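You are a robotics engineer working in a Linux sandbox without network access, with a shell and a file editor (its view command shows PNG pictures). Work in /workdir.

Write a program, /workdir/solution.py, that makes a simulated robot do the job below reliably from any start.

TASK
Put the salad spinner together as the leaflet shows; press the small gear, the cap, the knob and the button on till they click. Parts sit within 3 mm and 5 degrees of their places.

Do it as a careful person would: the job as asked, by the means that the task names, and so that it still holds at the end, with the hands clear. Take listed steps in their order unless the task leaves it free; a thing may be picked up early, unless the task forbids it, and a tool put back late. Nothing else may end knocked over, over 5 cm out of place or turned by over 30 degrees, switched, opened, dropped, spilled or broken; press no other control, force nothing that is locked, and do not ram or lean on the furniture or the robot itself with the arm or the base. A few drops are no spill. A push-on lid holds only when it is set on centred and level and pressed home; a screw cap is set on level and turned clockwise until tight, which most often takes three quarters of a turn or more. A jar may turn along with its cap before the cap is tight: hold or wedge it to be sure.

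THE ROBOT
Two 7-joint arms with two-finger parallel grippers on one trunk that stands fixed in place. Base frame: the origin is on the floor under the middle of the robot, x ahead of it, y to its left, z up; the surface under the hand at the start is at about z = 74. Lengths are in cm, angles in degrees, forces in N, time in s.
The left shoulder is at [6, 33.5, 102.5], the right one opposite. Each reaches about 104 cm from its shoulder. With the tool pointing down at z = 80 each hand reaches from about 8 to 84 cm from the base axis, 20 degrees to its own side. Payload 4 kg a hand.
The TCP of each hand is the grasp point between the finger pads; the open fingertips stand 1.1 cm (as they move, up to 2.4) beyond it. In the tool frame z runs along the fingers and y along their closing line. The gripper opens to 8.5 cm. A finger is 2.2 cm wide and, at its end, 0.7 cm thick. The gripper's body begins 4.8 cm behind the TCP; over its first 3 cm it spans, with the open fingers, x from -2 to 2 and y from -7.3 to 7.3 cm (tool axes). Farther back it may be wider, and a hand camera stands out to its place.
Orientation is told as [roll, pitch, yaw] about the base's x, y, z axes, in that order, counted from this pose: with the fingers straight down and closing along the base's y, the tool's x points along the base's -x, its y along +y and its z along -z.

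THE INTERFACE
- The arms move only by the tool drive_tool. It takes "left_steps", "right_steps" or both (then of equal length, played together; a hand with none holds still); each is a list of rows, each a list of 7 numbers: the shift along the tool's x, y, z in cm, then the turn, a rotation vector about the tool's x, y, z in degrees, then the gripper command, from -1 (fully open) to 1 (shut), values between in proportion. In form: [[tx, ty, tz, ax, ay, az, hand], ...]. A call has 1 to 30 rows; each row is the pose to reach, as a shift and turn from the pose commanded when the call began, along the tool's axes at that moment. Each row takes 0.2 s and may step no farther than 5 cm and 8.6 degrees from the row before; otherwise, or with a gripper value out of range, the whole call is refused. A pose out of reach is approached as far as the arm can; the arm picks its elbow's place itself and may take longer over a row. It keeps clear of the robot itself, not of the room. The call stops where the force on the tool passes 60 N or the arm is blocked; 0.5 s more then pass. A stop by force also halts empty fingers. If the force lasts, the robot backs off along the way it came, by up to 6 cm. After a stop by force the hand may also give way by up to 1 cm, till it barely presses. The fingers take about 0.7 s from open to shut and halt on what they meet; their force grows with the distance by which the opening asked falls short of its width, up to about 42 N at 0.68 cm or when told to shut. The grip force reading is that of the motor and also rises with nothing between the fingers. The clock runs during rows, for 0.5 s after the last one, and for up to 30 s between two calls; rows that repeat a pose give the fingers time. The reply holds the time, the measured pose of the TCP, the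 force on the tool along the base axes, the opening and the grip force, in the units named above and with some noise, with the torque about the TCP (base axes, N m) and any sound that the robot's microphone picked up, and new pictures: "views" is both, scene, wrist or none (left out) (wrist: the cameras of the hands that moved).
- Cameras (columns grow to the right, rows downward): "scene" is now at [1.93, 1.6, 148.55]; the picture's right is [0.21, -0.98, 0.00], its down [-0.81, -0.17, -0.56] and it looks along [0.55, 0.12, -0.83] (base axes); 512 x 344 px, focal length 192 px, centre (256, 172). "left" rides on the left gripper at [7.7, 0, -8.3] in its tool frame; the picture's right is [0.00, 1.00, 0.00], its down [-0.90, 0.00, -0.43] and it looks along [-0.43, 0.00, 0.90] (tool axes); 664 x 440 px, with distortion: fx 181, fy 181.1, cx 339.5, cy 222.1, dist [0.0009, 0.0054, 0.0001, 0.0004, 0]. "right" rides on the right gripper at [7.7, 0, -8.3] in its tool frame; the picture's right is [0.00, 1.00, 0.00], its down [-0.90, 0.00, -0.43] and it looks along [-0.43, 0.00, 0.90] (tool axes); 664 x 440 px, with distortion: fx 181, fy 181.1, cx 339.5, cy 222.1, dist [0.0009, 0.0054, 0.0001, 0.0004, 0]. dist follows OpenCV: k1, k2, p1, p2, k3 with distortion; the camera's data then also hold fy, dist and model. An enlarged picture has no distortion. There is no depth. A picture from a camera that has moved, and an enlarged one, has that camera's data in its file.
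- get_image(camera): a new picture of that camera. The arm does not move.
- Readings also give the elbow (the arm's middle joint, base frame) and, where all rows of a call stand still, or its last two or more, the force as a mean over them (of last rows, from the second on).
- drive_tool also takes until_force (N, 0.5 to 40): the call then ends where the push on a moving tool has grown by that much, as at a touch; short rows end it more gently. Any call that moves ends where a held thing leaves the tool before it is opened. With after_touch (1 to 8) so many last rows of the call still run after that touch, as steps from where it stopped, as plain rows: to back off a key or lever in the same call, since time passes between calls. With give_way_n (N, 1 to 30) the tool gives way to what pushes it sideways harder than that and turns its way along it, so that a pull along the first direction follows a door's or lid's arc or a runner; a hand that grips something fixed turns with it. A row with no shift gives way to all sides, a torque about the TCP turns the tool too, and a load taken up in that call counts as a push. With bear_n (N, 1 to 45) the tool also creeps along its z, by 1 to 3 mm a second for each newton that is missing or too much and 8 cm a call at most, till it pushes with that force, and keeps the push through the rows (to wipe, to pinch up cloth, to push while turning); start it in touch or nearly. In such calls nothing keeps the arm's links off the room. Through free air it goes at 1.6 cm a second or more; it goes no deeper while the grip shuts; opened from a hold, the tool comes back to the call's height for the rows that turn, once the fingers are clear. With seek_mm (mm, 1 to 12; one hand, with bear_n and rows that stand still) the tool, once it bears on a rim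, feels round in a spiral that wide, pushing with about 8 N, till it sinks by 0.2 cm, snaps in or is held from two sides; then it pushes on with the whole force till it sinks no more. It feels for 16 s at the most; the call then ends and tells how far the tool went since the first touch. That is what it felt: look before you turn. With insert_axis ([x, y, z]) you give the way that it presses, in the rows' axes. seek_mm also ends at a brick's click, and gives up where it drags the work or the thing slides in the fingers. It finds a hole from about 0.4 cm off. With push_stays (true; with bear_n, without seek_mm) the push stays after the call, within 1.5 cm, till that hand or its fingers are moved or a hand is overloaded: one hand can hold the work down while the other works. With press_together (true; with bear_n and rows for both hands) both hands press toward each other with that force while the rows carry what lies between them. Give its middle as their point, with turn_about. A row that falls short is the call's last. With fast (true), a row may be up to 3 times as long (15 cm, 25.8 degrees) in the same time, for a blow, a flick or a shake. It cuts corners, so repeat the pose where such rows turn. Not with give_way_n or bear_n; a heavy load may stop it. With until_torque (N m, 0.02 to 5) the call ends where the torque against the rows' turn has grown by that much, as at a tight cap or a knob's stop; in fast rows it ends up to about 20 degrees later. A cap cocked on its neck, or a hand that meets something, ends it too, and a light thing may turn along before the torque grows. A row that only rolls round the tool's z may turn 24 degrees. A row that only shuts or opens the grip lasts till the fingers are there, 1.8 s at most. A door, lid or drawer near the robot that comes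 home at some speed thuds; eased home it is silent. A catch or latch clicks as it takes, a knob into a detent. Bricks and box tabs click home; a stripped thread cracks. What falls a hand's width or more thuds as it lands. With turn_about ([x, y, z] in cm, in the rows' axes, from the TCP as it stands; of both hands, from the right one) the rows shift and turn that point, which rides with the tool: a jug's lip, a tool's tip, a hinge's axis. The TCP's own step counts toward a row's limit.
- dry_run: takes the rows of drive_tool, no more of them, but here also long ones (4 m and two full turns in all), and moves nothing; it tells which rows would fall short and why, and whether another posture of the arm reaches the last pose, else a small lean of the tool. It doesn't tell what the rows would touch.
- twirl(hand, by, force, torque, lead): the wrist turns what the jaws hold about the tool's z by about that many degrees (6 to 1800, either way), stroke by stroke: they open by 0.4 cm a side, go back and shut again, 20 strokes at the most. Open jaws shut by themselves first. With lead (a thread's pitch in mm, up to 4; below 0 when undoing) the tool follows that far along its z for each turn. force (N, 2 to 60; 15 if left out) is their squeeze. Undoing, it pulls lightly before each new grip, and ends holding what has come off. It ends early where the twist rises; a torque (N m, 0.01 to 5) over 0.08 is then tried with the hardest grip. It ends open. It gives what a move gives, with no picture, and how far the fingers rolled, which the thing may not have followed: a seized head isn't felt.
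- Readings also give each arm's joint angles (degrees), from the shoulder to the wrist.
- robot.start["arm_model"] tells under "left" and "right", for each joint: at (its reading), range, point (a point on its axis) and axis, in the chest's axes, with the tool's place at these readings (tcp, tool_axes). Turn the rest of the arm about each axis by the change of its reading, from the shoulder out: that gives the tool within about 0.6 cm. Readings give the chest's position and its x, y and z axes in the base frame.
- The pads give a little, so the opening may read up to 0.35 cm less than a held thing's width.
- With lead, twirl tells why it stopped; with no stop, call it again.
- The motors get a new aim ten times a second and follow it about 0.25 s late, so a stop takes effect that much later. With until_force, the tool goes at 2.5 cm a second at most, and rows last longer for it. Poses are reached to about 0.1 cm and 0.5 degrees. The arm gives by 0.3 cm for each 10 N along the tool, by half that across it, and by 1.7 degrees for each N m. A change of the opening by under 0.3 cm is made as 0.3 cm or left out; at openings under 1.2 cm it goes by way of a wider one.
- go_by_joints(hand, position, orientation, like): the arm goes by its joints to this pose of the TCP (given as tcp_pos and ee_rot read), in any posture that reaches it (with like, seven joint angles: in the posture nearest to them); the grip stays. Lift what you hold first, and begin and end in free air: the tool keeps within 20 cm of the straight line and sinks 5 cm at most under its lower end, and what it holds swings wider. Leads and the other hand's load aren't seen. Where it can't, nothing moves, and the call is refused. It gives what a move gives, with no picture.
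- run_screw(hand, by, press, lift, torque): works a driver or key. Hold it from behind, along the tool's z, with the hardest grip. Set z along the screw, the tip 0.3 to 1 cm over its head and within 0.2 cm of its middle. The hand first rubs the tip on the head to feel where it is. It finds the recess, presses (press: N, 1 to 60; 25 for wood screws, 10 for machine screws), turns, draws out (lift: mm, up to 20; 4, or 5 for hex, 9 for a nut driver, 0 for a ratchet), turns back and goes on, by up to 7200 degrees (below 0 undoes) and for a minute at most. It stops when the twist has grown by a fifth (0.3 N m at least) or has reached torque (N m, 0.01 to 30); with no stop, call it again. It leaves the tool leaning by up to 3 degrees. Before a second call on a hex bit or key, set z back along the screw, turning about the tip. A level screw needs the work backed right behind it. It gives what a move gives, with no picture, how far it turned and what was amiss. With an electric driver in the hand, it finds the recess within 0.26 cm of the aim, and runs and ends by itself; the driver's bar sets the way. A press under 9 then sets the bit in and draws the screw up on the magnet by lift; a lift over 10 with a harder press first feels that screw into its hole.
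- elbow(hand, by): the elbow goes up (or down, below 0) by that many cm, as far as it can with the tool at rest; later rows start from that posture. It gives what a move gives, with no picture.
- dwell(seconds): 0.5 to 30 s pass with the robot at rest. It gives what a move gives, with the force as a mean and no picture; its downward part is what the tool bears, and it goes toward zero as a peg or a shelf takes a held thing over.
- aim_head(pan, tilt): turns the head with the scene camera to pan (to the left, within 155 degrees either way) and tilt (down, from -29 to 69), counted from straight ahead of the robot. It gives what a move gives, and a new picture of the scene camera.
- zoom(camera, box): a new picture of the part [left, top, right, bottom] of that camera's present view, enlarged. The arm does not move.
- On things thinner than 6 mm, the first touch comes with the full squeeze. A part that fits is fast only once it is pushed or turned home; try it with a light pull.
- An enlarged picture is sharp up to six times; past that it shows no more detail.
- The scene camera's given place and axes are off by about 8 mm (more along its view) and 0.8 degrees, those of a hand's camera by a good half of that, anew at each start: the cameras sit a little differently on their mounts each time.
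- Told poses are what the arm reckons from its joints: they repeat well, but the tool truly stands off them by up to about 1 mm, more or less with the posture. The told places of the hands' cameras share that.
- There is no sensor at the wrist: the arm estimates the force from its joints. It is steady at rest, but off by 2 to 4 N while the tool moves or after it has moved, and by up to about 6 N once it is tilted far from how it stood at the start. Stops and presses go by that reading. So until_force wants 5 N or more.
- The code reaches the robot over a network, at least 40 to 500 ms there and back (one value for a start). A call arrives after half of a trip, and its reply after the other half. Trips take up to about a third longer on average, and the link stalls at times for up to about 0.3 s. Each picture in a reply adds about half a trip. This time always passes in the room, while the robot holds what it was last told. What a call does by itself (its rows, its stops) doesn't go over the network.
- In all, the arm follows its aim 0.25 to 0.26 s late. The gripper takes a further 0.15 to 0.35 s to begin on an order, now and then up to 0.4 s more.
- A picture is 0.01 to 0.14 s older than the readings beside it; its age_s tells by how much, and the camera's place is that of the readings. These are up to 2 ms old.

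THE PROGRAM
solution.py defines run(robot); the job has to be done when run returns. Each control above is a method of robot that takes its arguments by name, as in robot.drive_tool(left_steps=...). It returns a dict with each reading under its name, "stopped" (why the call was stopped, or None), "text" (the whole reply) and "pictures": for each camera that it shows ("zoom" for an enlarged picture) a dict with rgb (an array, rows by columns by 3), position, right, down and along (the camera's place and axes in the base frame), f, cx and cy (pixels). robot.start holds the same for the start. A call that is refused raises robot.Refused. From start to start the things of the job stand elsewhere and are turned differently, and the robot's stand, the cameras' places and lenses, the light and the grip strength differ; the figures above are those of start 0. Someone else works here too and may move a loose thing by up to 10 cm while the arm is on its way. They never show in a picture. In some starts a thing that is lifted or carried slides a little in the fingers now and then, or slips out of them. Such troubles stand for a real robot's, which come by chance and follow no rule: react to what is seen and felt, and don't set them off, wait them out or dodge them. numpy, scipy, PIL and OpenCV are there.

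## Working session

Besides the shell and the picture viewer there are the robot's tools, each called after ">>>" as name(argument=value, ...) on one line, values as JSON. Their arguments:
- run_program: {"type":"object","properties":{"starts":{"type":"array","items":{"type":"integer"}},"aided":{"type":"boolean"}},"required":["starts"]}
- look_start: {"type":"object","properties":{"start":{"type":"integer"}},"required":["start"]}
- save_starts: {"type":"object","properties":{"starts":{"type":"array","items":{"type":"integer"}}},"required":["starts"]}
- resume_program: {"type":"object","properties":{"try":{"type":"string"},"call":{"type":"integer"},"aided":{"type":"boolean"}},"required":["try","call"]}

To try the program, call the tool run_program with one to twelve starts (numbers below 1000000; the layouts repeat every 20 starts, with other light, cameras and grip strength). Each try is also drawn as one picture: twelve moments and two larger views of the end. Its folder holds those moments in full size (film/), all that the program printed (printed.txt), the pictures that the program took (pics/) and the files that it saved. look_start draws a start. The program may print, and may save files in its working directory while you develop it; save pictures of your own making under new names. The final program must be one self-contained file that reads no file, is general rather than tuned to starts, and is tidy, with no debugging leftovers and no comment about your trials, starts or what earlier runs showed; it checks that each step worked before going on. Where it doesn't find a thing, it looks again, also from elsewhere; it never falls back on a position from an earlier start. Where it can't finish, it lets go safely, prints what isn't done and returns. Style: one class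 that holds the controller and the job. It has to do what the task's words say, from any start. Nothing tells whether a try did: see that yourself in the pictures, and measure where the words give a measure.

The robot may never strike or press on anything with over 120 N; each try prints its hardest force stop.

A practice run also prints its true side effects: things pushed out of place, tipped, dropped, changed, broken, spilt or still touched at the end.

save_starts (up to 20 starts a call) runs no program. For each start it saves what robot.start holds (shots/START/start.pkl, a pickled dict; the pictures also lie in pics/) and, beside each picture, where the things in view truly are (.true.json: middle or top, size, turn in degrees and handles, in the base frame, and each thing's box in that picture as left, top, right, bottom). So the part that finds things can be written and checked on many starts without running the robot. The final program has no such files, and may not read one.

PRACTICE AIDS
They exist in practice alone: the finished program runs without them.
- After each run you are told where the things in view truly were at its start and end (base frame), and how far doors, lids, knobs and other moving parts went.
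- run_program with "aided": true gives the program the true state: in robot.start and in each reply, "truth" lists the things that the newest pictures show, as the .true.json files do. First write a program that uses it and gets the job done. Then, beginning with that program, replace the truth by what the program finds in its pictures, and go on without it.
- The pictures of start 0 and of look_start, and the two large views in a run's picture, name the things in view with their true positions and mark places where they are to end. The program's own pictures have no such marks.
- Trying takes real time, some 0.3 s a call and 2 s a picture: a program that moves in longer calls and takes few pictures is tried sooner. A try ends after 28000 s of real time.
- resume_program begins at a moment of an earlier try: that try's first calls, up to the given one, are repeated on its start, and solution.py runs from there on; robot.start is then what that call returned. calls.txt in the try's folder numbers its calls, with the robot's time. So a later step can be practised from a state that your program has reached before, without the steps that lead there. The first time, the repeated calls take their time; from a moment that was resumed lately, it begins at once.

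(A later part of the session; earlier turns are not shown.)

```bash
cd /workdir && cat src/e_find.py src/m_motion.py
```

```text
# ------------------------------------------------------------------------------ finding by colour
def wood_colour(view):
    """The table's colour in a wide view; all other colours are judged against it."""
    grid = np.array([(x, y, TABLE) for x in range(30, 80) for y in range(-55, 56)], float)
    pixels = project(view, grid)
    u, v = pixels[in_picture(view, pixels) & ~behind_hand(view, grid)].astype(int).T
    colours = view.rgb[v, u] + 4
    red, blue = np.log(colours[:, ::2] / colours[:, 1:2]).T
    wooden = (red > -0.1) & (red < 0.5) & (blue > -1.0) & (blue < -0.25)
    return np.median(colours[wooden] if wooden.sum() > 20 else colours, axis=0)


def colour_maps(rgb, wood):
    """For each colour of the scene, how much each pixel shows it, from 0 to 1."""
    r, light, b = np.moveaxis(np.log((cv2.GaussianBlur(rgb, (0, 0), 0.8) + 4) / wood), 2, 0)
    red, blue = r - light, b - light
    plain = np.abs(red) < 0.45
    grey = plain & (blue > 0.2)
    maps = {"green": (red < -0.5) & (light > -1.3),
            "red": red > 0.55,
            "yellow": (blue < -0.9) & (red > -0.35) & (light > -0.2),
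            "white": grey * np.clip((light - 0.08) / 0.32, 0, 1),
            "grey": grey & (light > -0.35),
            "black": (grey | (light < -1.1)) * (red < 0.45) * np.clip(-2.2 * light - 0.5, 0, 1),
            "wood": (np.abs(red) < 0.2) & (np.abs(blue) < 0.22) & (np.abs(light) < 0.5),
            "table": (np.abs(red) < 0.35) & (blue > -0.8) & (light > -0.6) & (light < 0.3)}
    return {name: image.astype(np.float32) for name, image in maps.items()}


def ring_mean(image, inner, outer):
    """The mean of the image over a ring about each pixel."""
    distance = np.hypot(*np.mgrid[-int(outer):int(outer) + 1, -int(outer):int(outer) + 1])
    kernel = ((distance >= inner) & (distance <= outer)).astype(np.float32)
    return cv2.filter2D(image, -1, kernel / kernel.sum())


def patch_score(image, radius):
    """How much each pixel is the middle of a patch of this size that stands by itself."""
    return ring_mean(image, 0, radius) - ring_mean(image, 1.25 * radius + 4, 1.9 * radius + 6)


def sample(image, pixels):
    where = np.asarray(pixels, np.float32)
    values = cv2.remap(image, where.reshape(-1, where.shape[-2], 2), None, cv2.INTER_LINEAR)
    return values.reshape(where.shape[:-1] + image.shape[2:])


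def plan_view(views, wood, height=TABLE + 1):
    """The views' colours laid out on a level plane as seen from above; later views cover earlier."""
    x, y = np.meshgrid(np.arange(10, 110, 1 / MAP_SCALE), np.arange(-70, 75, 1 / MAP_SCALE))
    points, maps = np.dstack([x, y, np.full_like(x, height)]), {}
    for view in views:
        pixels = project(view, points)
        hidden = behind_hand(view, points[::4, ::4].reshape(-1, 3), 0.3).reshape(len(x) // 4, -1)
        seen = in_picture(view, pixels, 2) & ~np.kron(hidden, np.ones((4, 4), bool))
        for colour, image in colour_maps(view.rgb, wood).items():
            maps[colour] = np.where(seen, sample(image, pixels), maps.get(colour, np.float32(0)))
    return SimpleNamespace(points=points, maps=maps, eye=views[0].eye)


def leaflet_area(plan):
    """The part of the plan view that the standing leaflet covers."""
    paper = (plan.maps["white"] > 0.6).astype(np.uint8)
    paper = cv2.morphologyEx(paper, cv2.MORPH_CLOSE, np.ones((5, 5)))
    paper = cv2.morphologyEx(paper, cv2.MORPH_OPEN, np.ones((4, 4)))
    area = np.zeros_like(paper)
    for outline in cv2.findContours(paper, cv2.RETR_EXTERNAL, cv2.CHAIN_APPROX_SIMPLE)[0]:
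        hull = cv2.convexHull(outline)
        if cv2.contourArea(hull) > 500 * MAP_SCALE ** 2 and hull[:, 0, 0].min() > 35 * MAP_SCALE:
            cv2.fillConvexPoly(area, hull, 1)
    return area > 0


def leaflet_points(plan, area):
    """The leaflet as a wall that leans back from the near edge of its area."""
    foot = np.array([row[covered][0] for row, covered in zip(plan.points[::4], area[::4])
                     if covered.any()]).reshape(-1, 3)
    return np.vstack([foot + [0.3 * rise, 0, rise] for rise in range(27)])


def at_height(eye, point, height):
    """Where the line from the eye through the point is at this height."""
    return eye + (point - eye) * (height - eye[2]) / (point[2] - eye[2])


def sightings(plan, name, allowed, count=3):
    """Upright frames where the part may stand on the plan view's plane, the likeliest first."""
    part, floor = PARTS[name], plan.points[0, 0, 2] - 1
    radius = part.patch * MAP_SCALE
    score = patch_score(plan.maps[part.colour], radius)
    if part.patch < 4:
        around = np.maximum(plan.maps["table"], plan.maps["green"] * (part.colour != "green"))
        score *= np.minimum(1.5 * ring_mean(around, 1.25 * radius + 4, 1.9 * radius + 10), 1)
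    score *= allowed
    found = []
    while len(found) < count and score.max() > 0.2:
        v, u = np.unravel_index(np.argmax(score), score.shape)
        found.append(upright(*at_height(plan.eye, plan.points[v, u], floor + part.patch_height)[:2],
                             floor))
        cv2.circle(score, (int(u), int(v)), int(radius + 2 * MAP_SCALE), 0, -1)
    return found


# -------------------------------------------------------------------------- searching for a pose
def shrunk(view, factor):
    image = cv2.resize(view.image, None, fx=1 / factor, fy=1 / factor, interpolation=cv2.INTER_AREA)
    return SimpleNamespace(**{**vars(view), "image": image, "maps": [], "f": view.f / factor,
                              "centre": (view.centre + 0.5) / factor - 0.5,
                              "size": np.array(image.shape[1::-1])})


def cube(reach, step):
    line = np.arange(-reach, reach + step / 2, step)
    return np.stack(np.meshgrid(line, line, line), axis=-1).reshape(len(line) ** 2, -1, 3)


def colour_centre(views, wood, name, guess):
    """The point near the guess at which all the views show a patch of the part's colour."""
    points = guess + cube(3.0, 0.15)
    scores = []
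    for view in views:
        small = cv2.resize(colour_maps(view.rgb, wood)[PARTS[name].colour], None, fx=0.25, fy=0.25,
                           interpolation=cv2.INTER_AREA)
        radius = PARTS[name].patch * view.f / 4 / np.linalg.norm(guess - view.eye)
        scores.append(sample(patch_score(small, 1.1 * radius), project(view, points) / 4 - 0.375))
    score = (np.mean(scores, axis=0) + np.min(scores, axis=0)) / 2 * (points[..., 2] > TABLE + 0.5)
    return points.reshape(-1, 3)[np.argmax(score)]


def merit(fit):
    return fit.confirmed - 0.45 * fit.expected


def refine(views, name, guess, others=()):
    """Fit a small part from a rough guess, first in pictures of half the size."""
    shape, spread = SHAPES[name], (0.3, 0.3, 0.3, 10, 1e-3)
    rough = fit_shape([shrunk(view, 2) for view in views], shape, guess, spread, others=others,
                      windows=(7, 6, 5, 4, 3))
    return fit_shape(views, shape, rough.frame, spread, others=others, windows=(7, 5, 4, 3, 2))


def either_end(views, name, guess, others=()):
    """The better fit of the part as guessed and end for end, with its lead over the other."""
    turned = frame_about(name, middle_of(name, guess), -guess.R[:, 2])
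    worse, better = sorted((refine(views, name, f, others) for f in (guess, turned)), key=merit)
    better.lead = (merit(better) - merit(worse)) / max(better.expected, 1)
    return better


def search_pose(views, name, middle, others=(), reach=1.0):
    """The best fit of a small part whose middle is about known, whichever way it lies."""
    shape, shifts = SHAPES[name], cube(reach, 0.08)
    coarse = [shrunk(view, view.f / np.linalg.norm(middle - view.eye) / 16) for view in views]
    slide = int(16 * 1.8 * reach) + 1
    offsets = [project(view, middle + shifts) - project(view, middle) + slide for view in coarse]
    trials = []
    for k in range(300):
        z = 1 - (2 * k + 1) / 300
        axis = heading(137.508 * k) * np.sqrt(1 - z * z) + z * UP
        score = 0.0
        for view, offset in zip(coarse, offsets):
            _, pixels, normals = expected_edges(view, shape, frame_about(name, middle, axis), others, 3)
            score = score + sample(shift_scores(view, pixels, normals, slide), offset)
        trials.append((score.max(), axis, middle + shifts.reshape(-1, 3)[np.argmax(score)]))
    starts = []
    for _, axis, point in sorted(trials, key=lambda trial: -trial[0]):
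        if len(starts) < 8 and all(angle_between(axis, other.R[:, 2]) > 22 for other in starts):
            starts.append(frame_about(name, point, axis))
    best = max((refine(views, name, start, others) for start in starts), key=merit)
    return either_end(views, name, best.frame, others)


def find_spin(views, name, frame, others):
    """The frame turned about its axis so that the part's posts lie on edges."""
    shape = SHAPES[name]

    def score(spin):
        spun = Frame(frame.R @ turn_z(spin), frame.p)
        edges = [expected_edges(view, shape[1:], spun, [*others, (shape[:1], frame)]) for view in views]
        return sum(shift_scores(view, pixels, normals, 4).max()
                   for view, (_, pixels, normals) in zip(views, edges))

    return Frame(frame.R @ turn_z(max(range(0, 360, 3), key=score)), frame.p)


def fit_large(views, name, guess, others=(), rise=0.4, tilt=4.0, mount=None):
    """Fit a large part that stands about as guessed, however it is turned about its axis."""
    shape, spread = SHAPES[name], (2, 2, rise, tilt, 1e-3)
    if not shape[-1].at.any():
        return fit_shape(views, shape, guess, spread, 1.6, others, mount)
    fit = fit_shape(views, shape[:1], guess, spread, 1.6, others, mount)
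    return fit_shape(views, shape, find_spin(fit.cameras, name, fit.frame, others), (*spread[:4], 3),
                     0, others, fit.mount)


class SpinnerJob:
    """The controller of both arms and the assembly job.

    One hand works at a time while the other rests.  A step that goes wrong raises RuntimeError;
    the job then frees the hand, looks again and repeats the step.
    """

    def __init__(self, robot):
        self.robot = robot
        self.reading = robot.start
        self.hand = "left"
        self.yaw = {hand: robot.start[hand + "_ee_rot"][2] for hand in SIDE}
        self.grip = {hand: -1.0 for hand in SIDE}
        self.mount = {camera: np.zeros(6) for camera in (*SIDE, "scene")}
        self.lens = {hand: self.lens_of(robot.start["pictures"][hand], self.tool(hand)) for hand in SIDE}
        self.wood = {}
        self.plan = None
        self.leaflet = np.zeros((0, 3))
        self.where = {}
        self.measured = set()
        self.built = []
        self.clicked = set()
        self.held = None
        self.floor = {}
        self.step = None
        self.attempt = 0

    # ------------------------------------------------------------------------------- readings
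    def pose(self, hand=None):
        hand = hand or self.hand
        return np.array([*self.reading[hand + "_tcp_pos"], *self.reading[hand + "_ee_rot"][:2],
                         self.yaw[hand]], float)

    def tool(self, hand=None):
        return tool_frame(self.pose(hand))

    def opening(self):
        return float(self.reading[self.hand + "_gripper_width"])

    def upward_force(self):
        return float(self.reading[self.hand + "_force"][2])

    def note(self, reply):
        """Keep a reply's readings, with the yaws counted on through whole turns, and its click."""
        self.reading = reply
        for hand in SIDE:
            self.yaw[hand] += wrap(reply[hand + "_ee_rot"][2] - self.yaw[hand])
        if any(sound in str(reply.get("heard")) for sound in ("snap", "click")):
            self.clicked.add(self.step)
        return reply

    # --------------------------------------------------------------------------------- motion
    def rows(self, poses):
        here, rows, last = inverse(self.tool()), [], np.zeros(3)
        for pose in poses:
            there = compose(here, tool_frame(pose))
            rotvec = Rotation.from_matrix(there.R).as_rotvec(degrees=True)
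            other_way = rotvec * (1 - 360 / max(np.linalg.norm(rotvec), 1e-9))
            last = min(rotvec, other_way, key=lambda v: np.linalg.norm(v - last) + 1e3 * (not v.any()))
            rows.append([*map(float, there.p), *map(float, last), self.grip[self.hand]])
        return rows

    def drive(self, rows, **options):
        return self.note(self.robot.drive_tool(**{self.hand + "_steps": rows}, **options))

    def move(self, *poses, step=3.5, **options):
        """Go through the poses along straight lines; tell whether nothing stopped the tool."""
        path = between([self.pose(), *poses], step, 7.5)
        while path:
            turned = np.abs(np.array(path)[:, 3:] - self.pose()[3:]).sum(axis=1)
            count = min([30, *np.flatnonzero(turned > 160)[:1]])
            if self.drive(self.rows(path[:count]), **options)["stopped"]:
                return False
            path = path[count:]
            if path and np.linalg.norm((path[0] - self.pose())[:3]) > 4.8:
                path = between([self.pose(), path[0]], step, 7.5) + path[1:]
        return True

    def go(self, *poses, within=0.4, **options):
        """Go through the poses in free air and end within so many cm of the last."""
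        for _ in range(4):
            if not self.move(*poses, **options):
                raise RuntimeError("a move was stopped: " + self.reading["stopped"])
            miss, poses = np.abs(self.pose() - poses[-1]), poses[-1:]
            if miss[:3].max() < within and miss[3:].max() < 0.2 + 4 * within:
                return
        if miss[:3].max() > 0.4 or miss[3:].max() > 2:
            raise RuntimeError("a pose was out of reach")

    def feel(self, pose, force=7):
        """Creep to the pose until the tool meets something; give the distance that is left."""
        self.move(pose, step=0.25, until_force=force)
        return float(np.linalg.norm((self.pose() - pose)[:3]))

    def set_opening(self, width):
        self.grip[self.hand] = float(np.clip(1 - 2 * width / FULL_OPENING, -1, 1))
        self.drive([[0.0] * 6 + [self.grip[self.hand]]] * 3)

    def obstacles(self, *ignored):
        """Points on all that stands about, but for the parts named and the one in the hand."""
        ignored = (*ignored, self.held and self.held.name)
        return np.vstack([self.leaflet, [[0, 0, 0]], *(place(frame, SURFACES[name])
                          for name, frame in self.where.items() if name not in ignored)])

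    def is_free(self, tool, obstacles, margin):
        """Whether the hand and its load keep this far from the obstacles and well above the table."""
        lowest = place(tool, hand_corners(self.opening()))[..., 2].min()
        gap = hand_gap(tool, self.opening(), obstacles)
        if self.held:
            load = compose(tool, self.held.frame)
            lowest = min(lowest, lowest_point(self.held.name, load))
            gap = min(gap, part_gap(self.held.name, load, obstacles))
        return gap > margin and lowest > TABLE + 4.5

    def route(self, start, goal):
        """The poses that lead up, across above all obstacles and down to the goal."""
        obstacles = self.obstacles()
        for height in np.arange(max(start[2], goal[2]), 116, 1.5):
            up, over = raised(self.hand, start, height), raised(self.hand, goal, height)
            if all(self.is_free(tool_frame(pose), obstacles, 2.0)
                   for pose in [up, *between([up, over], 2.5, 12)]):
                return [up, over, goal]
        raise RuntimeError("there is no free way")

    def travel(self, tool, within=0.4):
        """Go to the tool frame over everything in the way, and come down to it with care."""
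        if self.reading[self.hand + "_elbow"][2] < SHOULDER_HEIGHT + 5:
            self.note(self.robot.elbow(hand=self.hand, by=15))
        up, over, goal = self.route(self.pose(), pose_of(self.hand, tool))
        if over[2] > goal[2] + 0.5:
            self.go(up, up, over, within=1.0)
            self.go(goal, within=within, step=1.0, until_force=14)
        else:
            self.go(up, up, goal, within=within)

    def can_follow(self, tools):
        """Ask the arm whether it can go from here to each of the tool frames in turn."""
        poses = [self.pose()]
        for tool in tools:
            goal = pose_of(self.hand, tool)
            height = max(poses[-1][2], goal[2]) + 6
            poses += [raised(self.hand, poses[-1], height), raised(self.hand, goal, height), goal]
        reply = self.robot.dry_run(**{self.hand + "_steps": self.rows(between(poses, 100, 45)[:30])})
        return "every row is in reach" in reply["text"]

    def rest(self):
        """Draw the hand back to its side and bring the arm into its usual posture."""
        rest, here = REST_POSE[self.hand], self.pose()
        outward = unit(here[:2] - SHOULDER[self.hand])
        above = raised(self.hand, here, max(here[2], rest[2]))
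        self.move(above, above, np.array([*SHOULDER[self.hand] + 38 * outward, 108, *here[3:]]))
        self.note(self.robot.go_by_joints(hand=self.hand, position=rest[:3].tolist(),
                                          orientation=rest[3:].tolist(), like=REST_JOINTS))
        self.yaw[self.hand] = rest[5] + wrap(self.yaw[self.hand] - rest[5])

    def use(self, hand):
        if hand != self.hand:
            self.rest()
            self.hand = hand

    def use_nearest(self, *points):
        """Change hands if the points are out of easy reach and the other hand is better placed."""
        def strain(hand):
            spans = [np.linalg.norm(point[:2] - SHOULDER[hand]) for point in points]
            return max(66, *spans, *(94 - span for span in spans)) - (hand == self.hand)
        self.use(min(SIDE, key=strain))
```

```bash
cd /workdir && cat src/n_seeing.py
```

```text
    # -------------------------------------------------------------------------------- cameras
    @staticmethod
    def lens_of(picture, carrier):
        """A camera's data in the frame that carries it."""
        axes = np.array([picture["right"], picture["down"], picture["along"]], float)
        return SimpleNamespace(eye=local(carrier, picture["position"]), axes=axes @ carrier.R,
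                               f=picture["f"], centre=np.array([picture["cx"], picture["cy"]]),
                               size=np.array(picture["rgb"].shape[1::-1], float))

    def look(self, centre, radius, camera=None):
        """An enlarged picture of the ball about the centre, as far as the camera sees it."""
        camera = camera or self.hand
        lens, tool = self.lens[camera], self.tool() if camera in SIDE else None
        middle = (np.asarray(centre) if tool is None else local(tool, centre)) - lens.eye
        ball = middle @ lens.axes.T + radius * np.vstack([np.eye(3), -np.eye(3)])[[0, 1, 3, 4]]
        pixels = ball[:, :2] / np.maximum(ball[:, 2:], 1.0) * lens.f + lens.centre
        low, high = (np.clip(bound, 0, lens.size) for bound in (pixels.min(axis=0), pixels.max(axis=0)))
        half = lens.size / 2 * min(max(*(1.15 * (high - low) / lens.size), 1 / MAX_ZOOM), 1)
        mid = np.clip((low + high) / 2, half, lens.size - half)
        box = [int(round(v)) for v in (*(mid - half), *(mid + half))]
        picture = self.robot.zoom(camera=camera, box=box)["pictures"]["zoom"]
        return make_view(picture, self.mount[camera], tool, self.opening())

    def others(self, name, tool=None):
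        """The shapes and frames of the known parts that may hide some of this one."""
        near = middle_of(name, self.where[name])
        frames = {other: frame for other, frame in self.where.items()
                  if other in self.measured and np.linalg.norm(frame.p - near) < 22}
        if self.held:
            frames[self.held.name] = compose(tool or self.tool(), self.held.frame)
        return [(SHAPES[other], frame) for other, frame in frames.items() if other != name]

    def viewpoints(self, name, distance, R=None, twist=None):
        """Two tool frames that show the part well and from far apart."""
        part, lens, obstacles = PARTS[name], self.lens[self.hand], self.obstacles()
        middle = middle_of(name, self.where[name])
        if R is None:
            twist = twist or 90 + 25 * (self.attempt % 3)
            yaw = azimuth(middle[:2] - SHOULDER[self.hand]) + SIDE[self.hand] * twist
            R = tool_frame([0, 0, 0, 0, 0, yaw]).R
        probes = middle + [0, 0, part.height / 2 + 0.1] + np.array(
            [share * part.radius * heading(angle) for share in (0.3, 1.05) for angle in range(0, 360, 30)])
        options = []
        for extra, slant, bearing in itertools.product((0, 4, 9, 15), (14, 27, 40), range(0, 360, 30)):
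            way = turn_z(bearing) @ turn([0, np.radians(slant), 0]) @ UP
            eye = middle + (distance + extra) * way
            tool = Frame(R, eye - R @ lens.eye)
            if reaches(self.hand, tool) and self.is_free(tool, obstacles, 2.5):
                view = SimpleNamespace(**{**vars(lens), "eye": eye, "axes": lens.axes @ R.T,
                                          "size": lens.size, "tool": tool, "opening": self.opening()})
                margin = in_picture(view, project(view, probes), 40).mean()
                seen = in_sight(view, probes, self.others(name, tool)).mean()
                options.append((seen + 0.3 * margin - 0.012 * extra, way, tool))
        if len(options) < 2:
            raise RuntimeError(f"the {name} cannot be looked at")
        pair = max(itertools.combinations(options, 2), key=lambda pair: pair[0][0] + pair[1][0]
                   - max(pair[0][1] @ pair[1][1], 0.55) * 1.5)
        return sorted((tool for _, _, tool in pair), key=lambda t: np.linalg.norm(t.p - self.tool().p))

    def views_of(self, name, doubt, distance=None, **attitude):
        """Two pictures of the part, whose place is known within the doubt."""
        part, views = PARTS[name], []
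        radius = np.hypot(part.radius, part.height / 2)
        for tool in self.viewpoints(name, distance or 16 + 1.1 * radius, **attitude):
            self.travel(tool, within=1.0)
            views.append(self.look(middle_of(name, self.where[name]), radius + doubt))
        return views

    # ---------------------------------------------------------------------------------- finding
    def allowed_area(self, plan, name):
        """Where on the plan view the part may be: not at the leaflet nor where other parts are."""
        x, y = plan.points[..., 0], plan.points[..., 1]
        allowed = x < 90
        if len(self.leaflet):
            foot = self.leaflet[self.leaflet[:, 2] == self.leaflet[0, 2]]
            allowed &= x < np.interp(y, foot[:, 1], foot[:, 0], left=np.inf, right=np.inf)
        for other in self.measured - {name}:
            if PARTS[other].colour == PARTS[name].colour:
                point = place(self.where[other], [0, 0, PARTS[other].patch_height])
                cx, cy, _ = at_height(plan.eye, point, plan.points[0, 0, 2])
                allowed &= np.hypot(x - cx, y - cy) > PARTS[other].patch + 0.5
        return allowed

    def survey(self):
        """Look over the table with the head camera; give the possible places of every part."""
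        reply = self.robot.aim_head(pan=0, tilt=56)
        self.lens["scene"] = self.lens_of(reply["pictures"]["scene"], upright(0, 0, 0))
        wide = make_view(reply["pictures"]["scene"], self.mount["scene"], None, 0)
        views = [wide] + [self.look([48, y, TABLE], 25, "scene") for y in (-28, 30)]
        plan = plan_view(views, wood_colour(wide))
        self.leaflet = leaflet_points(plan, leaflet_area(plan))
        found = {name: sightings(plan, name, self.allowed_area(plan, name)) for name in PARTS}
        if found["bowl"] and "bowl" not in self.measured:
            view = self.look(np.mean([frame.p for frame in found["bowl"]], axis=0), 25, "scene")
            found["bowl"].sort(key=lambda frame: -merit(fit_large([view], "bowl", frame)))
            found["small gear"].sort(key=lambda frame: np.linalg.norm(frame.p - found["bowl"][0].p) < 5)
        for name, frames in found.items():
            if frames and name not in self.measured:
                self.where[name] = frames[0]
        return found

    def scan(self, name, point):
        """Look about the point with the hand camera; give the places where the part may be."""
        if self.built and not self.held and np.linalg.norm(point[:2] - SHOULDER[self.hand]) > 78:
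            self.use_nearest(point)
        outward = point[:2] - SHOULDER[self.hand]
        span, yaw = np.linalg.norm(outward), azimuth(outward) + SIDE[self.hand] * 90
        R = tool_frame([0, 0, 0, 0, 0, yaw]).R
        eye = np.array([*SHOULDER[self.hand] + np.clip(span, 34, 60) * unit(outward), TABLE + 27])
        tool, obstacles = Frame(R, eye - R @ self.lens[self.hand].eye), self.obstacles()
        while not self.is_free(tool, obstacles, 3.0) and tool.p[2] < 112:
            tool = moved(tool, UP)
        self.travel(tool, within=1.0)
        view = self.look([*point[:2], TABLE], 20)
        self.wood.setdefault(self.hand, wood_colour(view))
        self.plan = plan_view([view], self.wood[self.hand])
        found = sightings(self.plan, name, self.allowed_area(self.plan, name))
        if self.built and name != "bowl":
            top = self.where[name].p[2] if name in self.built else self.where[self.top_part()].p[2] + 1
            plan = plan_view([view], self.wood[self.hand], top + 1)
            reach = 22 if name in self.built else 10
            near = np.linalg.norm((plan.points - self.where["bowl"].p)[..., :2], axis=2) < reach
            found = (name not in self.built) * found + sightings(plan, name, near & self.allowed_area(plan, name))
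        return found

    def top_part(self):
        """The large part that is uppermost on the spinner."""
        return [name for name in self.built if PARTS[name].radius > 5][-1]

    def record(self, name, frame):
        """Keep a measured frame; the parts that are built together have moved with it."""
        if name in self.built:
            shift = (frame.p - self.where[name].p) * [1, 1, 0]
            for other in self.built:
                self.where[other] = moved(self.where[other], shift)
        self.where[name] = frame
        self.measured.add(name)

    def measure(self, name, doubt=1.0, **attitude):
        """Fit the part near its recorded place; tell whether the pictures bear the fit out."""
        views, guess = self.views_of(name, doubt, **attitude), self.where[name]
        others = self.others(name)
        if not is_small(name):
            fit = fit_large(views, name, guess, others, rise=0.005 if name == "bowl" else 0.4)
        elif name in self.built:
            fit = refine(views, name, guess, others)
        else:
            middle = colour_centre(views, self.wood[self.hand], name, middle_of(name, guess))
            fit = search_pose(views, name, middle, others)
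        if fit.support < 0.45:
            return False
        self.record(name, fit.frame)
        return True

    def places_to_search(self, name):
        if name in self.where:
            yield self.where[name].p
        if not self.held:
            self.rest()
            for frame in self.survey()[name]:
                yield frame.p
            for y, x in itertools.product((-30, -5, 20, 42), (32, 58)):
                yield np.array([x, y, TABLE])

    def search(self, name, check):
        """Look for the part, ever farther afield, until the check accepts a place."""
        last, tried = self.where.get(name), []
        for point in self.places_to_search(name):
            for frame in self.scan(name, point):
                if all(np.linalg.norm(frame.p - other.p) > 2 for other in tried):
                    tried.append(frame)
                    if name in self.built:
                        self.record(name, frame)
                    self.where[name] = frame
                    if check(name):
                        return
        if last:
            self.record(name, last)
        raise RuntimeError(f"the {name} was not found")

    def locate(self, name):
        """Measure the part with the working hand, wherever it is now."""
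        if name not in self.measured or not self.measure(name):
            self.search(name, lambda name: self.measure(name, doubt=2.0))

    def calibrate(self, name):
        """Find how the hand camera sits on its mount, from a flat part that lies on the table."""
        views = self.views_of(name, 2.5, twist=45)
        views += self.views_of(name, 2.5, distance=20, twist=135)
        views += self.views_of(name, 2.5, twist=225)
        fit = fit_large(views, name, self.where[name], rise=1e-3, tilt=0.01, mount=np.zeros(6))
        if fit.support < 0.45:
            return False
        self.mount[self.hand] = fit.mount
        self.record(name, fit.frame)
        return True
```

```bash
cd /workdir && cat src/p_job.py src/z_run.py; cat dev/rec.py dev/dbg.py dev/tr.sh dev/lg.py dev/off.py dev/ed.py
```

```text
    # --------------------------------------------------------------------------------- planning
    def seat(self, name):
        """The upright frame of the part once it is in its place."""
        step = STEPS[name]
        base = self.where[step.base]
        entry = place(base, np.add(step.seat, step.depth * UP))
        return upright(*entry - step.depth * UP, azimuth(base.R[:, 0]) + CRANK_ANGLE)

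    def is_seated(self, name, gap=0.35):
        """Whether the part's recorded frame is that of its place, but for a gap under it."""
        offset = self.where[name].p - self.seat(name).p
        return np.hypot(*offset[:2]) < 0.4 and abs(offset[2]) < gap and tilt_of(self.where[name]) < 5

    def free_spots(self, name):
        """Points of the bare table, well apart, where the part can be set down."""
        bare = cv2.morphologyEx((self.plan.maps["wood"] > 0.5).astype(np.uint8), cv2.MORPH_CLOSE,
                                np.ones((3, 3)))
        room = cv2.distanceTransform(bare, cv2.DIST_L2, 5)[::8, ::8] / MAP_SCALE - PARTS[name].radius
        points = self.plan.points[::8, ::8] - UP
        span = np.linalg.norm(points[..., :2] - SHOULDER[self.hand], axis=2)
        way = np.linalg.norm(points - self.where[name].p, axis=2)
        cost = 0.15 * way + 0.3 * np.abs(span - 52) - np.minimum(room, 8)
        spots = []
        for point in points[room > 3][np.argsort(cost[room > 3])]:
            if len(spots) < 8 and all(np.linalg.norm(point - spot) > 6 for spot in spots):
                spots.append(point)
        return spots

    def picks(self, name, pitches, gap):
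        """Ways to take the part as it lies, best first: the tool's pitch and frame on the part."""
        frame, width = self.where[name], 2 * BANDS[name].radius
        obstacles = self.obstacles(name)
        floor = max(lowest_point(name, frame) + 0.16, self.floor.get(name, 0))
        corners, options = hand_corners(width + 1.2), []
        lean = azimuth(frame.R[2]) if tilt_of(frame) > 3 else 0
        for pitch, spin in itertools.product(pitches, lean + np.arange(0, 360, 15)):
            R = frame.R @ tool_frame([0, 0, 0, 0, pitch, spin]).R
            slant, roll = angle_between(R[:, 2], -UP), abs(angle_between(R[:, 1], UP) - 90)
            if slant > 50 or roll > (32 if abs(pitch) < 40 else 3):
                continue
            best = None
            for grasp, hold in grasps(name, pitch, spin):
                heights = place(compose(frame, grasp), corners)[..., 2]
                if (hold > 0.45 and heights[:2].min() > floor and heights[4:].min() > floor + 1
                        and (best is None or min(hold, 1.5) > best[1] + 0.04)):
                    best = grasp, min(hold, 1.5)
            if best:
                twist = twist_of(self.hand, compose(frame, best[0]))
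                cost = (pitches[pitch] + slant / 30 + roll / 30 - 2 * min(best[1], 1.1)
                        + abs(twist - 130) / 250)
                options.append((cost, pitch, best[0]))
        own = SURFACES[name][np.hypot(*(SURFACES[name] - [BANDS[name].x, 0, 0]).T[:2]) > width / 2 + 0.5]
        for _, pitch, grasp in sorted(options, key=lambda option: option[0]):
            tool = compose(frame, grasp)
            path = [moved(tool, -back * tool.R[:, 2]) for back in (0, 1.5, 3)] + [moved(tool, 3 * UP)]
            if (hand_gap(grasp, width + 1.2, own[own[:, 2] > BANDS[name].low]) > 0.25 and all(
                    reaches(self.hand, t) and hand_gap(t, width + 1.2, obstacles) > gap for t in path)):
                yield pitch, grasp

    def puts(self, name, grasp, pitch, spots):
        """Frames in which the part so grasped can be let go: on its seat, or else at the spots.

        At a spot it is stood on its base if the grasp allows, or else laid down so that the next
        grasp can do that.
        """
        obstacles, opening = self.obstacles(name), 2 * BANDS[name].radius + 1.2
        if abs(pitch) < 88:
            slant = np.clip(pitch, -65, 65)
        else:
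            slant = pitch - np.copysign(90, pitch)
        for spot in spots or [self.seat(name).p]:
            outward = azimuth(spot[:2] - SHOULDER[self.hand])
            yaws = outward + SIDE[self.hand] * np.array([90, 120, 60, 150, 180, 40, 210, 25, 235])
            if name == "large gear" and not spots:
                yaws = [azimuth((self.seat(name).R @ grasp.R)[:, 1]) - 90]
            for yaw in yaws:
                goal = Frame(tool_frame([0, 0, 0, 0, slant, yaw]).R @ grasp.R.T, spot)
                if spots:
                    goal = moved(goal, (spot - middle_of(name, goal)) * [1, 1, 0]
                                 + (TABLE - lowest_point(name, goal)) * UP)
                    next_twist = SIDE[self.hand] * (azimuth(-goal.R[:, 2]) - outward) % 360
                    if part_gap(name, goal, obstacles) < 3 or abs(pitch) > 88 and not 40 < next_twist < 240:
                        continue
                tool = compose(goal, grasp)
                heights = place(tool, hand_corners(opening))[..., 2]
                if (reaches(self.hand, tool) and reaches(self.hand, moved(tool, 5 * UP))
                        and heights[:2].min() > TABLE + 0.1 and heights[6:].min() > TABLE + 1.5
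                        and hand_gap(tool, opening, obstacles) > (1.5 if spots else 0.05)):
                    yield goal

    def choose(self, name):
        """A grasp of the part and the frame to bring it to, and whether that is its seat."""
        direct = {0: 0, 12: 0.8, -12: 0.8, 24: 1.6, -24: 1.6}
        standing = {0: 0, 25: 0.2, 45: 0.3, 55: 0.3, 65: 0.4, 75: 0.9, 85: 1.2}
        lying = {90: 0, 115: 0, 135: 0, 155: 0}
        asked = 0
        for pitches in (direct, standing, lying):
            spots = [] if pitches is direct else self.free_spots(name)
            pitches = {sign * pitch: cost for pitch, cost in pitches.items() for sign in (1, -1)}
            for gap in (0.8, 0.3):
                for pitch, grasp in self.picks(name, pitches, gap):
                    for goal in itertools.islice(self.puts(name, grasp, pitch, spots), 2):
                        asked += 1
                        if asked < 40 and self.can_follow([compose(self.where[name], grasp),
                                                           compose(goal, grasp)]):
                            return grasp, goal, not spots
        raise RuntimeError(f"there is no way to take the {name}")

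    # --------------------------------------------------------------------------------- handling
    def pick(self, name, grasp):
        """Take the part and lift it."""
        frame, width = self.where[name], 2 * BANDS[name].radius
        tool = compose(frame, grasp)
        self.set_opening(width + 1.2)
        self.travel(moved(tool, -3 * tool.R[:, 2]), within=0.1)
        fit = self.fit_here(name, frame)
        if fit.support < 0.35 or np.linalg.norm(fit.frame.p - frame.p) > 0.6:
            raise RuntimeError(f"the {name} is no longer where it was")
        self.go(pose_of(self.hand, moved(tool, -1.5 * tool.R[:, 2])), within=0.06, step=0.5, until_force=10)
        if self.feel(pose_of(self.hand, tool), 8) > 0.25:
            self.floor[name] = place(self.tool(), hand_corners(self.opening()))[:2, :, 2].min() + 0.15
            self.move(pose_of(self.hand, moved(tool, -3 * tool.R[:, 2])), step=1.0)
            raise RuntimeError(f"the fingers met something beside the {name}")
        self.set_opening(0)
        if not -0.5 < self.opening() - width < 0.3:
            self.let_go()
            raise RuntimeError(f"the fingers did not close on the {name} as they should")
        self.held = SimpleNamespace(name=name, frame=compose(inverse(self.tool()), frame), taken=frame)
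        self.floor.pop(name, None)
        self.go(self.pose() + [0, 0, 3, 0, 0, 0], step=0.75)

    def fit_here(self, name, guess, leeway=0.3):
        """Fit the part in one picture from where the hand is."""
        part = PARTS[name]
        view = self.look(middle_of(name, guess), np.hypot(part.radius, part.height / 2) + 0.8)
        fits = [fit_shape([view], SHAPES[name], guess, (k * leeway,) * 3 + (12 * k * leeway,) * 2,
                          k * leeway, self.others(name), windows=(9, 7, 5, 4, 3, 2)) for k in (0.5, 3)]
        return fits[merit(fits[1]) > merit(fits[0]) + 0.05 * fits[0].expected]

    def check_grip(self):
        """Measure how the part sits in the fingers now."""
        name = self.held.name
        if self.opening() < 2 * BANDS[name].radius - 0.6:
            raise RuntimeError(f"the {name} slipped out")
        self.where[name] = compose(self.tool(), self.held.frame)
        fit = self.fit_here(name, self.where[name])
        if fit.support < 0.35:
            raise RuntimeError(f"the {name} does not sit well in the fingers")
        self.held.frame = compose(inverse(self.tool()), fit.frame)

    def tool_for(self, goal):
        """The tool frame that brings the held part's base and axis to those of the goal."""
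        R = self.tool().R @ self.held.frame.R
        return compose(Frame(turn_onto(R[:, 2], goal.R[:, 2]) @ R, goal.p), inverse(self.held.frame))

    def let_go(self):
        """Open the fingers a little and draw them back."""
        self.set_opening(self.opening() + 1.4)
        if self.held:
            self.where[self.held.name], self.held = compose(self.tool(), self.held.frame), None
        tool = self.tool()
        self.move(pose_of(self.hand, moved(tool, -3 * tool.R[:, 2])), step=0.75)

    def put_down(self, goal):
        """Set the held part on the table."""
        name = self.held.name
        self.travel(compose(moved(goal, 3 * UP), inverse(self.held.frame)))
        self.check_grip()
        self.go(pose_of(self.hand, self.tool_for(moved(goal, 1.2 * UP))), step=0.5, until_force=10)
        self.feel(pose_of(self.hand, self.tool_for(moved(goal, -0.4 * UP))), 6)
        self.move(self.pose() + [0, 0, 0.1, 0, 0, 0])
        self.let_go()
        self.measured.add(name)

    def locate_base(self, name, **attitude):
        """Measure the part that this one goes on, even if the spinner has been moved."""
        base = STEPS[name].base
        if not self.measure(base, **attitude):
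            self.search(self.top_part(), lambda top: self.measure(top, doubt=2.0))
            if not self.measure(base, **attitude):
                raise RuntimeError(f"the {base} could not be measured")

    def set_on(self, goal):
        """Bring the held part to its seat, feel it down all the way and let it go."""
        name, attitude = self.held.name, compose(goal, inverse(self.held.frame)).R
        step = STEPS[name]
        self.locate_base(name, R=attitude)
        seat = self.seat(name)
        self.travel(compose(Frame(goal.R, seat.p + (step.depth + 2) * UP), inverse(self.held.frame)))
        across, along = attitude[:, 1], np.cross(attitude[:, 1], UP)
        for nudge in [0 * UP, 0 * UP, *(0.18 * k * way for k in (1, -1) for way in (along, across))]:
            self.check_grip()
            aim = moved(seat, nudge)
            self.go(pose_of(self.hand, self.tool_for(moved(aim, (step.depth + 0.6) * UP))),
                    within=0.05, step=0.5, until_force=10)
            down = pose_of(self.hand, self.tool_for(moved(aim, -0.5 * UP)))
            if self.feel(down, 7) < 0.9 or self.feel(down, 6) < 0.9:
                self.let_go()
                return
            self.go(pose_of(self.hand, self.tool_for(moved(aim, (step.depth + 1.5) * UP))), step=0.5)
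        raise RuntimeError(f"the {name} did not go down onto its seat")

    def press(self, name):
        """Press the seated part with the shut fingertips until it clicks."""
        top = place(self.where[name], [0, 0, PARTS[name].height])
        self.use_nearest(top)
        self.set_opening(0)
        outward = azimuth(top[:2] - SHOULDER[self.hand])
        for pitch, twist in ((0, 90), (12, 180), (24, 180), (-12, 180)):
            R = tool_frame([0, 0, 0, 0, pitch, outward + SIDE[self.hand] * twist]).R
            tool = Frame(R, top - R @ [-np.sign(pitch) * PAD_HALF_WIDTH, 0, tip_depth(0)])
            if reaches(self.hand, moved(tool, 3 * UP)):
                break
        self.travel(moved(tool, 2.5 * UP), within=0.1)
        if self.feel(pose_of(self.hand, moved(tool, -0.8 * UP)), 6) < 0.2:
            raise RuntimeError(f"the {name} was not under the fingers")
        way, travelled = unit(R[:, 2] - UP) @ R, 0.0
        while name not in self.clicked and self.upward_force() < PRESS_LIMIT - 2 and travelled < 3:
            length = min(0.3, 0.025 * (PRESS_LIMIT - self.upward_force()))
            self.push(way * length)
            travelled += length
        self.push(way * 0.1)
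        self.push(-way * (travelled + 0.5))
        self.go(pose_of(self.hand, moved(tool, 2.5 * UP)), step=1.0)

    def push(self, shift):
        self.drive([[*map(float, share * shift), 0.0, 0.0, 0.0, self.grip[self.hand]]
                    for share in (0.33, 0.67, 1, 1)])

    def recover(self):
        """After a mishap, set down what the hand still holds and draw the hand back."""
        if self.held and self.opening() > 0.4:
            try:
                self.put_down(self.held.taken)
            except (RuntimeError, self.robot.Refused) as trouble:
                print("Could not put it back:", trouble)
        if self.held:
            name = self.held.name
            self.let_go()
            self.where[name] = upright(*self.where[name].p[:2], TABLE)
            self.measured.discard(name)
        self.rest()

    # -------------------------------------------------------------------------------------- job
    def prepare(self):
        """Find the parts, calibrate both hand cameras and measure the bowl."""
        self.survey()
        for hand, name in (("right", "lid"), ("left", "cover")):
            if name not in self.measured:
                self.use(hand)
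                self.search(name, self.calibrate)
        self.locate("bowl")
        self.built = ["bowl"]
        return True

    def bring(self, name):
        """Take the part to its seat, or at least into a lie from which that can be done."""
        self.use_nearest(*(self.where[part].p for part in (name, "bowl") if part in self.where))
        self.measured.discard(name)
        self.locate(name)
        if self.is_seated(name):
            return True
        near = [other for other in self.where if other not in self.measured
                and np.linalg.norm(self.where[other].p - self.where[name].p) < PARTS[other].radius + 9]
        for other in near if PARTS[name].radius < 5 else ():
            self.locate(other)
        grasp, goal, to_seat = self.choose(name)
        self.pick(name, grasp)
        if not to_seat:
            self.put_down(goal)
            self.rest()
            return False
        self.set_on(goal)
        self.set_opening(FULL_OPENING)
        self.built.append(name)
        seen = self.measure(name)
        self.built.remove(name)
        if not seen or not self.is_seated(name):
            raise RuntimeError(f"the {name} is not on its seat")
        return True

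    def fit_on(self, name):
        """One go at a step of the leaflet; tell whether the step is done."""
        if name not in self.built:
            if not self.bring(name):
                return False
            self.built.append(name)
        if STEPS[name].clicks and name not in self.clicked:
            self.press(name)
            if name not in self.clicked:
                raise RuntimeError(f"the {name} did not click")
        return True

    def persist(self, action, *arguments):
        """Repeat the action until it tells that it is done, recovering from each mishap."""
        for self.attempt in range(10):
            try:
                if action(*arguments):
                    return True
            except (RuntimeError, self.robot.Refused) as trouble:
                print("Trying again:", trouble)
                self.recover()
        return False

    def run(self):
        for self.hand in SIDE:
            self.rest()
        done = set()
        if self.persist(self.prepare):
            for self.step in STEPS:
                if not self.persist(self.fit_on, self.step):
                    break
                done.add(self.step)
        self.rest()
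        missing = [name for name in STEPS if name not in done]
        print("Not done: " + ", ".join(missing) if missing else "The salad spinner is assembled.")


def run(robot):
    SpinnerJob(robot).run()
import pickle as _pk
class _Rec:
    """Development only: logs every call and reply."""
    def __init__(s,robot):
        s._r=robot; s.start=robot.start; s.Refused=robot.Refused; s._f=open('log.pkl','wb'); s._n=0; s._T={}; s._tt={}
        s._dump('start',{},robot.start)
    def _dump(s,name,kw,r):
        for t in r.get('truth',[]): s._T[t['name']]=t
        if 'pictures' in r:
            r={**r,'pictures':{k:{**p,'rgb':cv2.imencode('.jpg',p['rgb'],[1,97,cv2.IMWRITE_JPEG_SAMPLING_FACTOR,cv2.IMWRITE_JPEG_SAMPLING_FACTOR_444])[1]} for k,p in r['pictures'].items()}}
        _pk.dump((s._n,name,kw,r),s._f); s._f.flush()
    def __getattr__(s,name):
        def f(**kw):
            import time; t=time.time(); r=getattr(s._r,name)(**kw); s._tt[name]=s._tt.get(name,0)+time.time()-t
            s._n+=1
            s._dump(name,kw,r)
            return r
        return f
import time as _t, traceback as _tb
TN={'bowl':'spinner bowl','basket':'spinner basket','cover':'basket cover','lid':'spinner lid','small gear':'small gear','large gear':'large gear','cap':'gear cap','knob':'crank knob','button':'brake button'}
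_LOG=open('trace.txt','w'); _J=[None]
def _p(*a): print(_J[0].robot._n,_J[0].hand[0],*a,file=_LOG,flush=True)
def _truth(name,frame):
    t=_J[0].robot._T.get(TN[name])
    return '' if not t else f" err {(middle_of(name,frame)-t['centre']).round(2)} T{t['tilt']}"
def _sh(name,f):
    return f"{name} {f.frame.p.round(2)} t{tilt_of(f.frame):.1f} y{azimuth(f.frame.R[:,0]):.0f} sup {f.support:.2f} {f.confirmed:.0f}/{f.expected} st{f.strain:.2f}"+(f" lead {f.lead:.2f}" if hasattr(f,'lead') else '')+_truth(name,f.frame)
_depth=[0]
def _wrapfit(fn):
    def g(views,name,*a,**k):
        _depth[0]+=1
        try: f=fn(views,name,*a,**k)
        finally: _depth[0]-=1
        if not _depth[0]: _p(fn.__name__,_sh(name,f),'' if f.mount is None else f"mount {np.degrees(f.mount[:3]).round(2)} {f.mount[3:].round(2)}")
        return f
    return g
fit_large=_wrapfit(fit_large); search_pose=_wrapfit(search_pose); refine=_wrapfit(refine)
class D(SpinnerJob):
    def fit_here(s,name,guess,*a,**k):
        f=super().fit_here(name,guess,*a,**k); _p('held' if s.held else 'here',_sh(name,f),'d',((f.frame.p-guess.p)@s.tool().R).round(2),'w',s.opening()); return f
    def feel(s,pose,*a,**k):
        d=super().feel(pose,*a,**k); _p('feel left %.2f'%d,'F',s.reading[s.hand+'_force'],s.reading.get('heard') or ''); return d
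    def push(s,sh):
        super().push(sh); s._pf=getattr(s,'_pf',[])+[f"{s.upward_force():.0f}"+('*' if s.reading.get('heard') else '')]
    def press(s,name):
        s._pf=[]
        try: super().press(name)
        finally: _p('press',name,' '.join(s._pf))
    def choose(s,name):
        t=_t.time(); n=s.robot._n; g,goal,d=super().choose(name)
        _p('plan',name,'seat' if d else f'stage t{tilt_of(goal):.0f}','pick',pose_of(s.hand,compose(s.where[name],g)).round(0),'put',pose_of(s.hand,compose(goal,g)).round(0),'tips',(g.p+g.R[:,2]*tip_depth(2*BANDS[name].radius)).round(2),f'{_t.time()-t:.1f}s',s.robot._n-n,'dry'); return g,goal,d
    def survey(s):
        f=super().survey(); _p('survey',' '.join(f"{n[:5]}:{len(v)}"+(f"/{np.linalg.norm((v[0].p-s.robot._T[TN[n]]['centre'])[:2]):.1f}" if v and TN[n] in s.robot._T else '') for n,v in f.items()),'leaf',s.leaflet[:,0].min(initial=999).round()); return f
    def scan(s,name,point):
        f=super().scan(name,point); _p('scan',name,[x.p.round(1).tolist() for x in f],s.robot._T.get(TN[name],{}).get('centre','')); return f
    def recover(s):
        _p('MISHAP',_tb.format_exc().strip().split('\n')[-1][:200],'@',[f.name for f in _tb.extract_tb(__import__('sys').exc_info()[2])][1:],s.reading[s.hand+'_joint angles']); super().recover()
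    def is_seated(s,name,*a,**k):
        o=s.where[name].p-s.seat(name).p
        if np.linalg.norm(o)<3: _p('seated?',name,o.round(2),'tilt %.1f'%tilt_of(s.where[name]))
        return super().is_seated(name,*a,**k)
def run(robot):
    j=D(_Rec(robot)); _J[0]=j; t=_t.time()
    try: j.run()
    except Exception: _p(_tb.format_exc()); print('CRASH',_tb.format_exc()[-600:])
    _p('end',f'{_t.time()-t:.0f}s','robot t',j.reading['t'],{k:round(v) for k,v in j.robot._tt.items()})
#!/bin/bash
# tr.sh run-prefix [grep pattern]
for d in /workdir/runs/$1*; do echo "== $(basename $d)"; grep -E "${2:-.}" $d/trace.txt | cut -c1-${W:-210}; done
import pickle,glob,cv2
def path(run): return run if '/' in run else sorted(glob.glob(f'/workdir/runs/{run}*'))[0]
def load(run,pics=True):
    out=[]
    with open(path(run)+'/log.pkl','rb') as f:
        while True:
            try: out.append(pickle.load(f))
            except (EOFError,pickle.UnpicklingError): break
            for p in out[-1][3].get('pictures',{}).values():
                if pics and p['rgb'].ndim<3: p['rgb']=cv2.imdecode(p['rgb'],1)
    return out
# offline helpers
import glob,sys,pickle
src=''.join(open(f).read() for f in sorted(glob.glob('/workdir/src/[a-l]_*.py')))
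exec(compile(src,'core','exec'))
from lg import load
def views_of(run,mounts=None):
    V={}; last=None
    for n,name,kw,r in (load(run) if isinstance(run,str) else run):
        if 'left_tcp_pos' in r: last=r
        if name=='zoom':
            h=kw['camera']; tool=op=None
            if h!='scene': tool=tool_frame(np.array([*last[h+'_tcp_pos'],*last[h+'_ee_rot']])); op=last[h+'_gripper_width']
            V[n]=make_view(r['pictures']['zoom'],(mounts or {}).get(h,np.zeros(6)),tool,op); V[n].hand=h; V[n].truth={t['name']:t for t in r.get('truth',[])}
    return V
def overlay(cam,shape,frame,others=(),im=None,gamma=1):
    if im is None: im=(255*(cam.rgb[...,::-1]/255)**gamma).astype(np.uint8).copy()
    _,px,n=expected_edges(cam,shape,frame,others); o,w=nearest_edges(cam,px,n,2.5)
    for (u,v),a,b in zip(px,o,w): cv2.circle(im,(int(round(u)),int(round(v))),1,(255,0,255) if abs(a)<1.2 and b>.4 else (255,255,0),-1)
    return im
def sheet(ims,path='/workdir/pics/m.png',cols=3,sc=1,labels=None,flip=True):
    ims=[cv2.resize(i[::-1,::-1] if flip else i,(int(664*sc),int(440*sc)),interpolation=cv2.INTER_AREA) for i in ims]
    for i,l in zip(ims,labels or []): cv2.putText(i,str(l),(3,13),0,.45,(0,0,0),3); cv2.putText(i,str(l),(3,13),0,.45,(0,255,255),1)
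    while len(ims)%cols: ims.append(0*ims[0])
    cv2.imwrite(path,np.vstack([np.hstack(ims[i:i+cols]) for i in range(0,len(ims),cols)]))
def show(f): 
    return f"p={f.frame.p.round(3)} tilt={tilt_of(f.frame):.2f} az={azimuth(f.frame.R[:,2]):.0f} yaw={azimuth(f.frame.R[:,0]):.1f} sup={f.support:.2f} {f.confirmed:.0f}/{f.expected} strain={f.strain:.3f}"+('' if f.mount is None else f" mount {np.degrees(f.mount[:3]).round(2)} {f.mount[3:].round(3)}")
TN={'bowl':'spinner bowl','basket':'spinner basket','cover':'basket cover','lid':'spinner lid','small gear':'small gear','large gear':'large gear','cap':'gear cap','knob':'crank knob','button':'brake button'}
def rep(path,*pairs):
    p='/workdir/'+path; s=open(p).read()
    for a,b in zip(pairs[::2],pairs[1::2]):
        assert s.count(a)==1,(path,s.count(a),a[:60])
        s=s.replace(a,b)
    open(p,'w').write(s)
```

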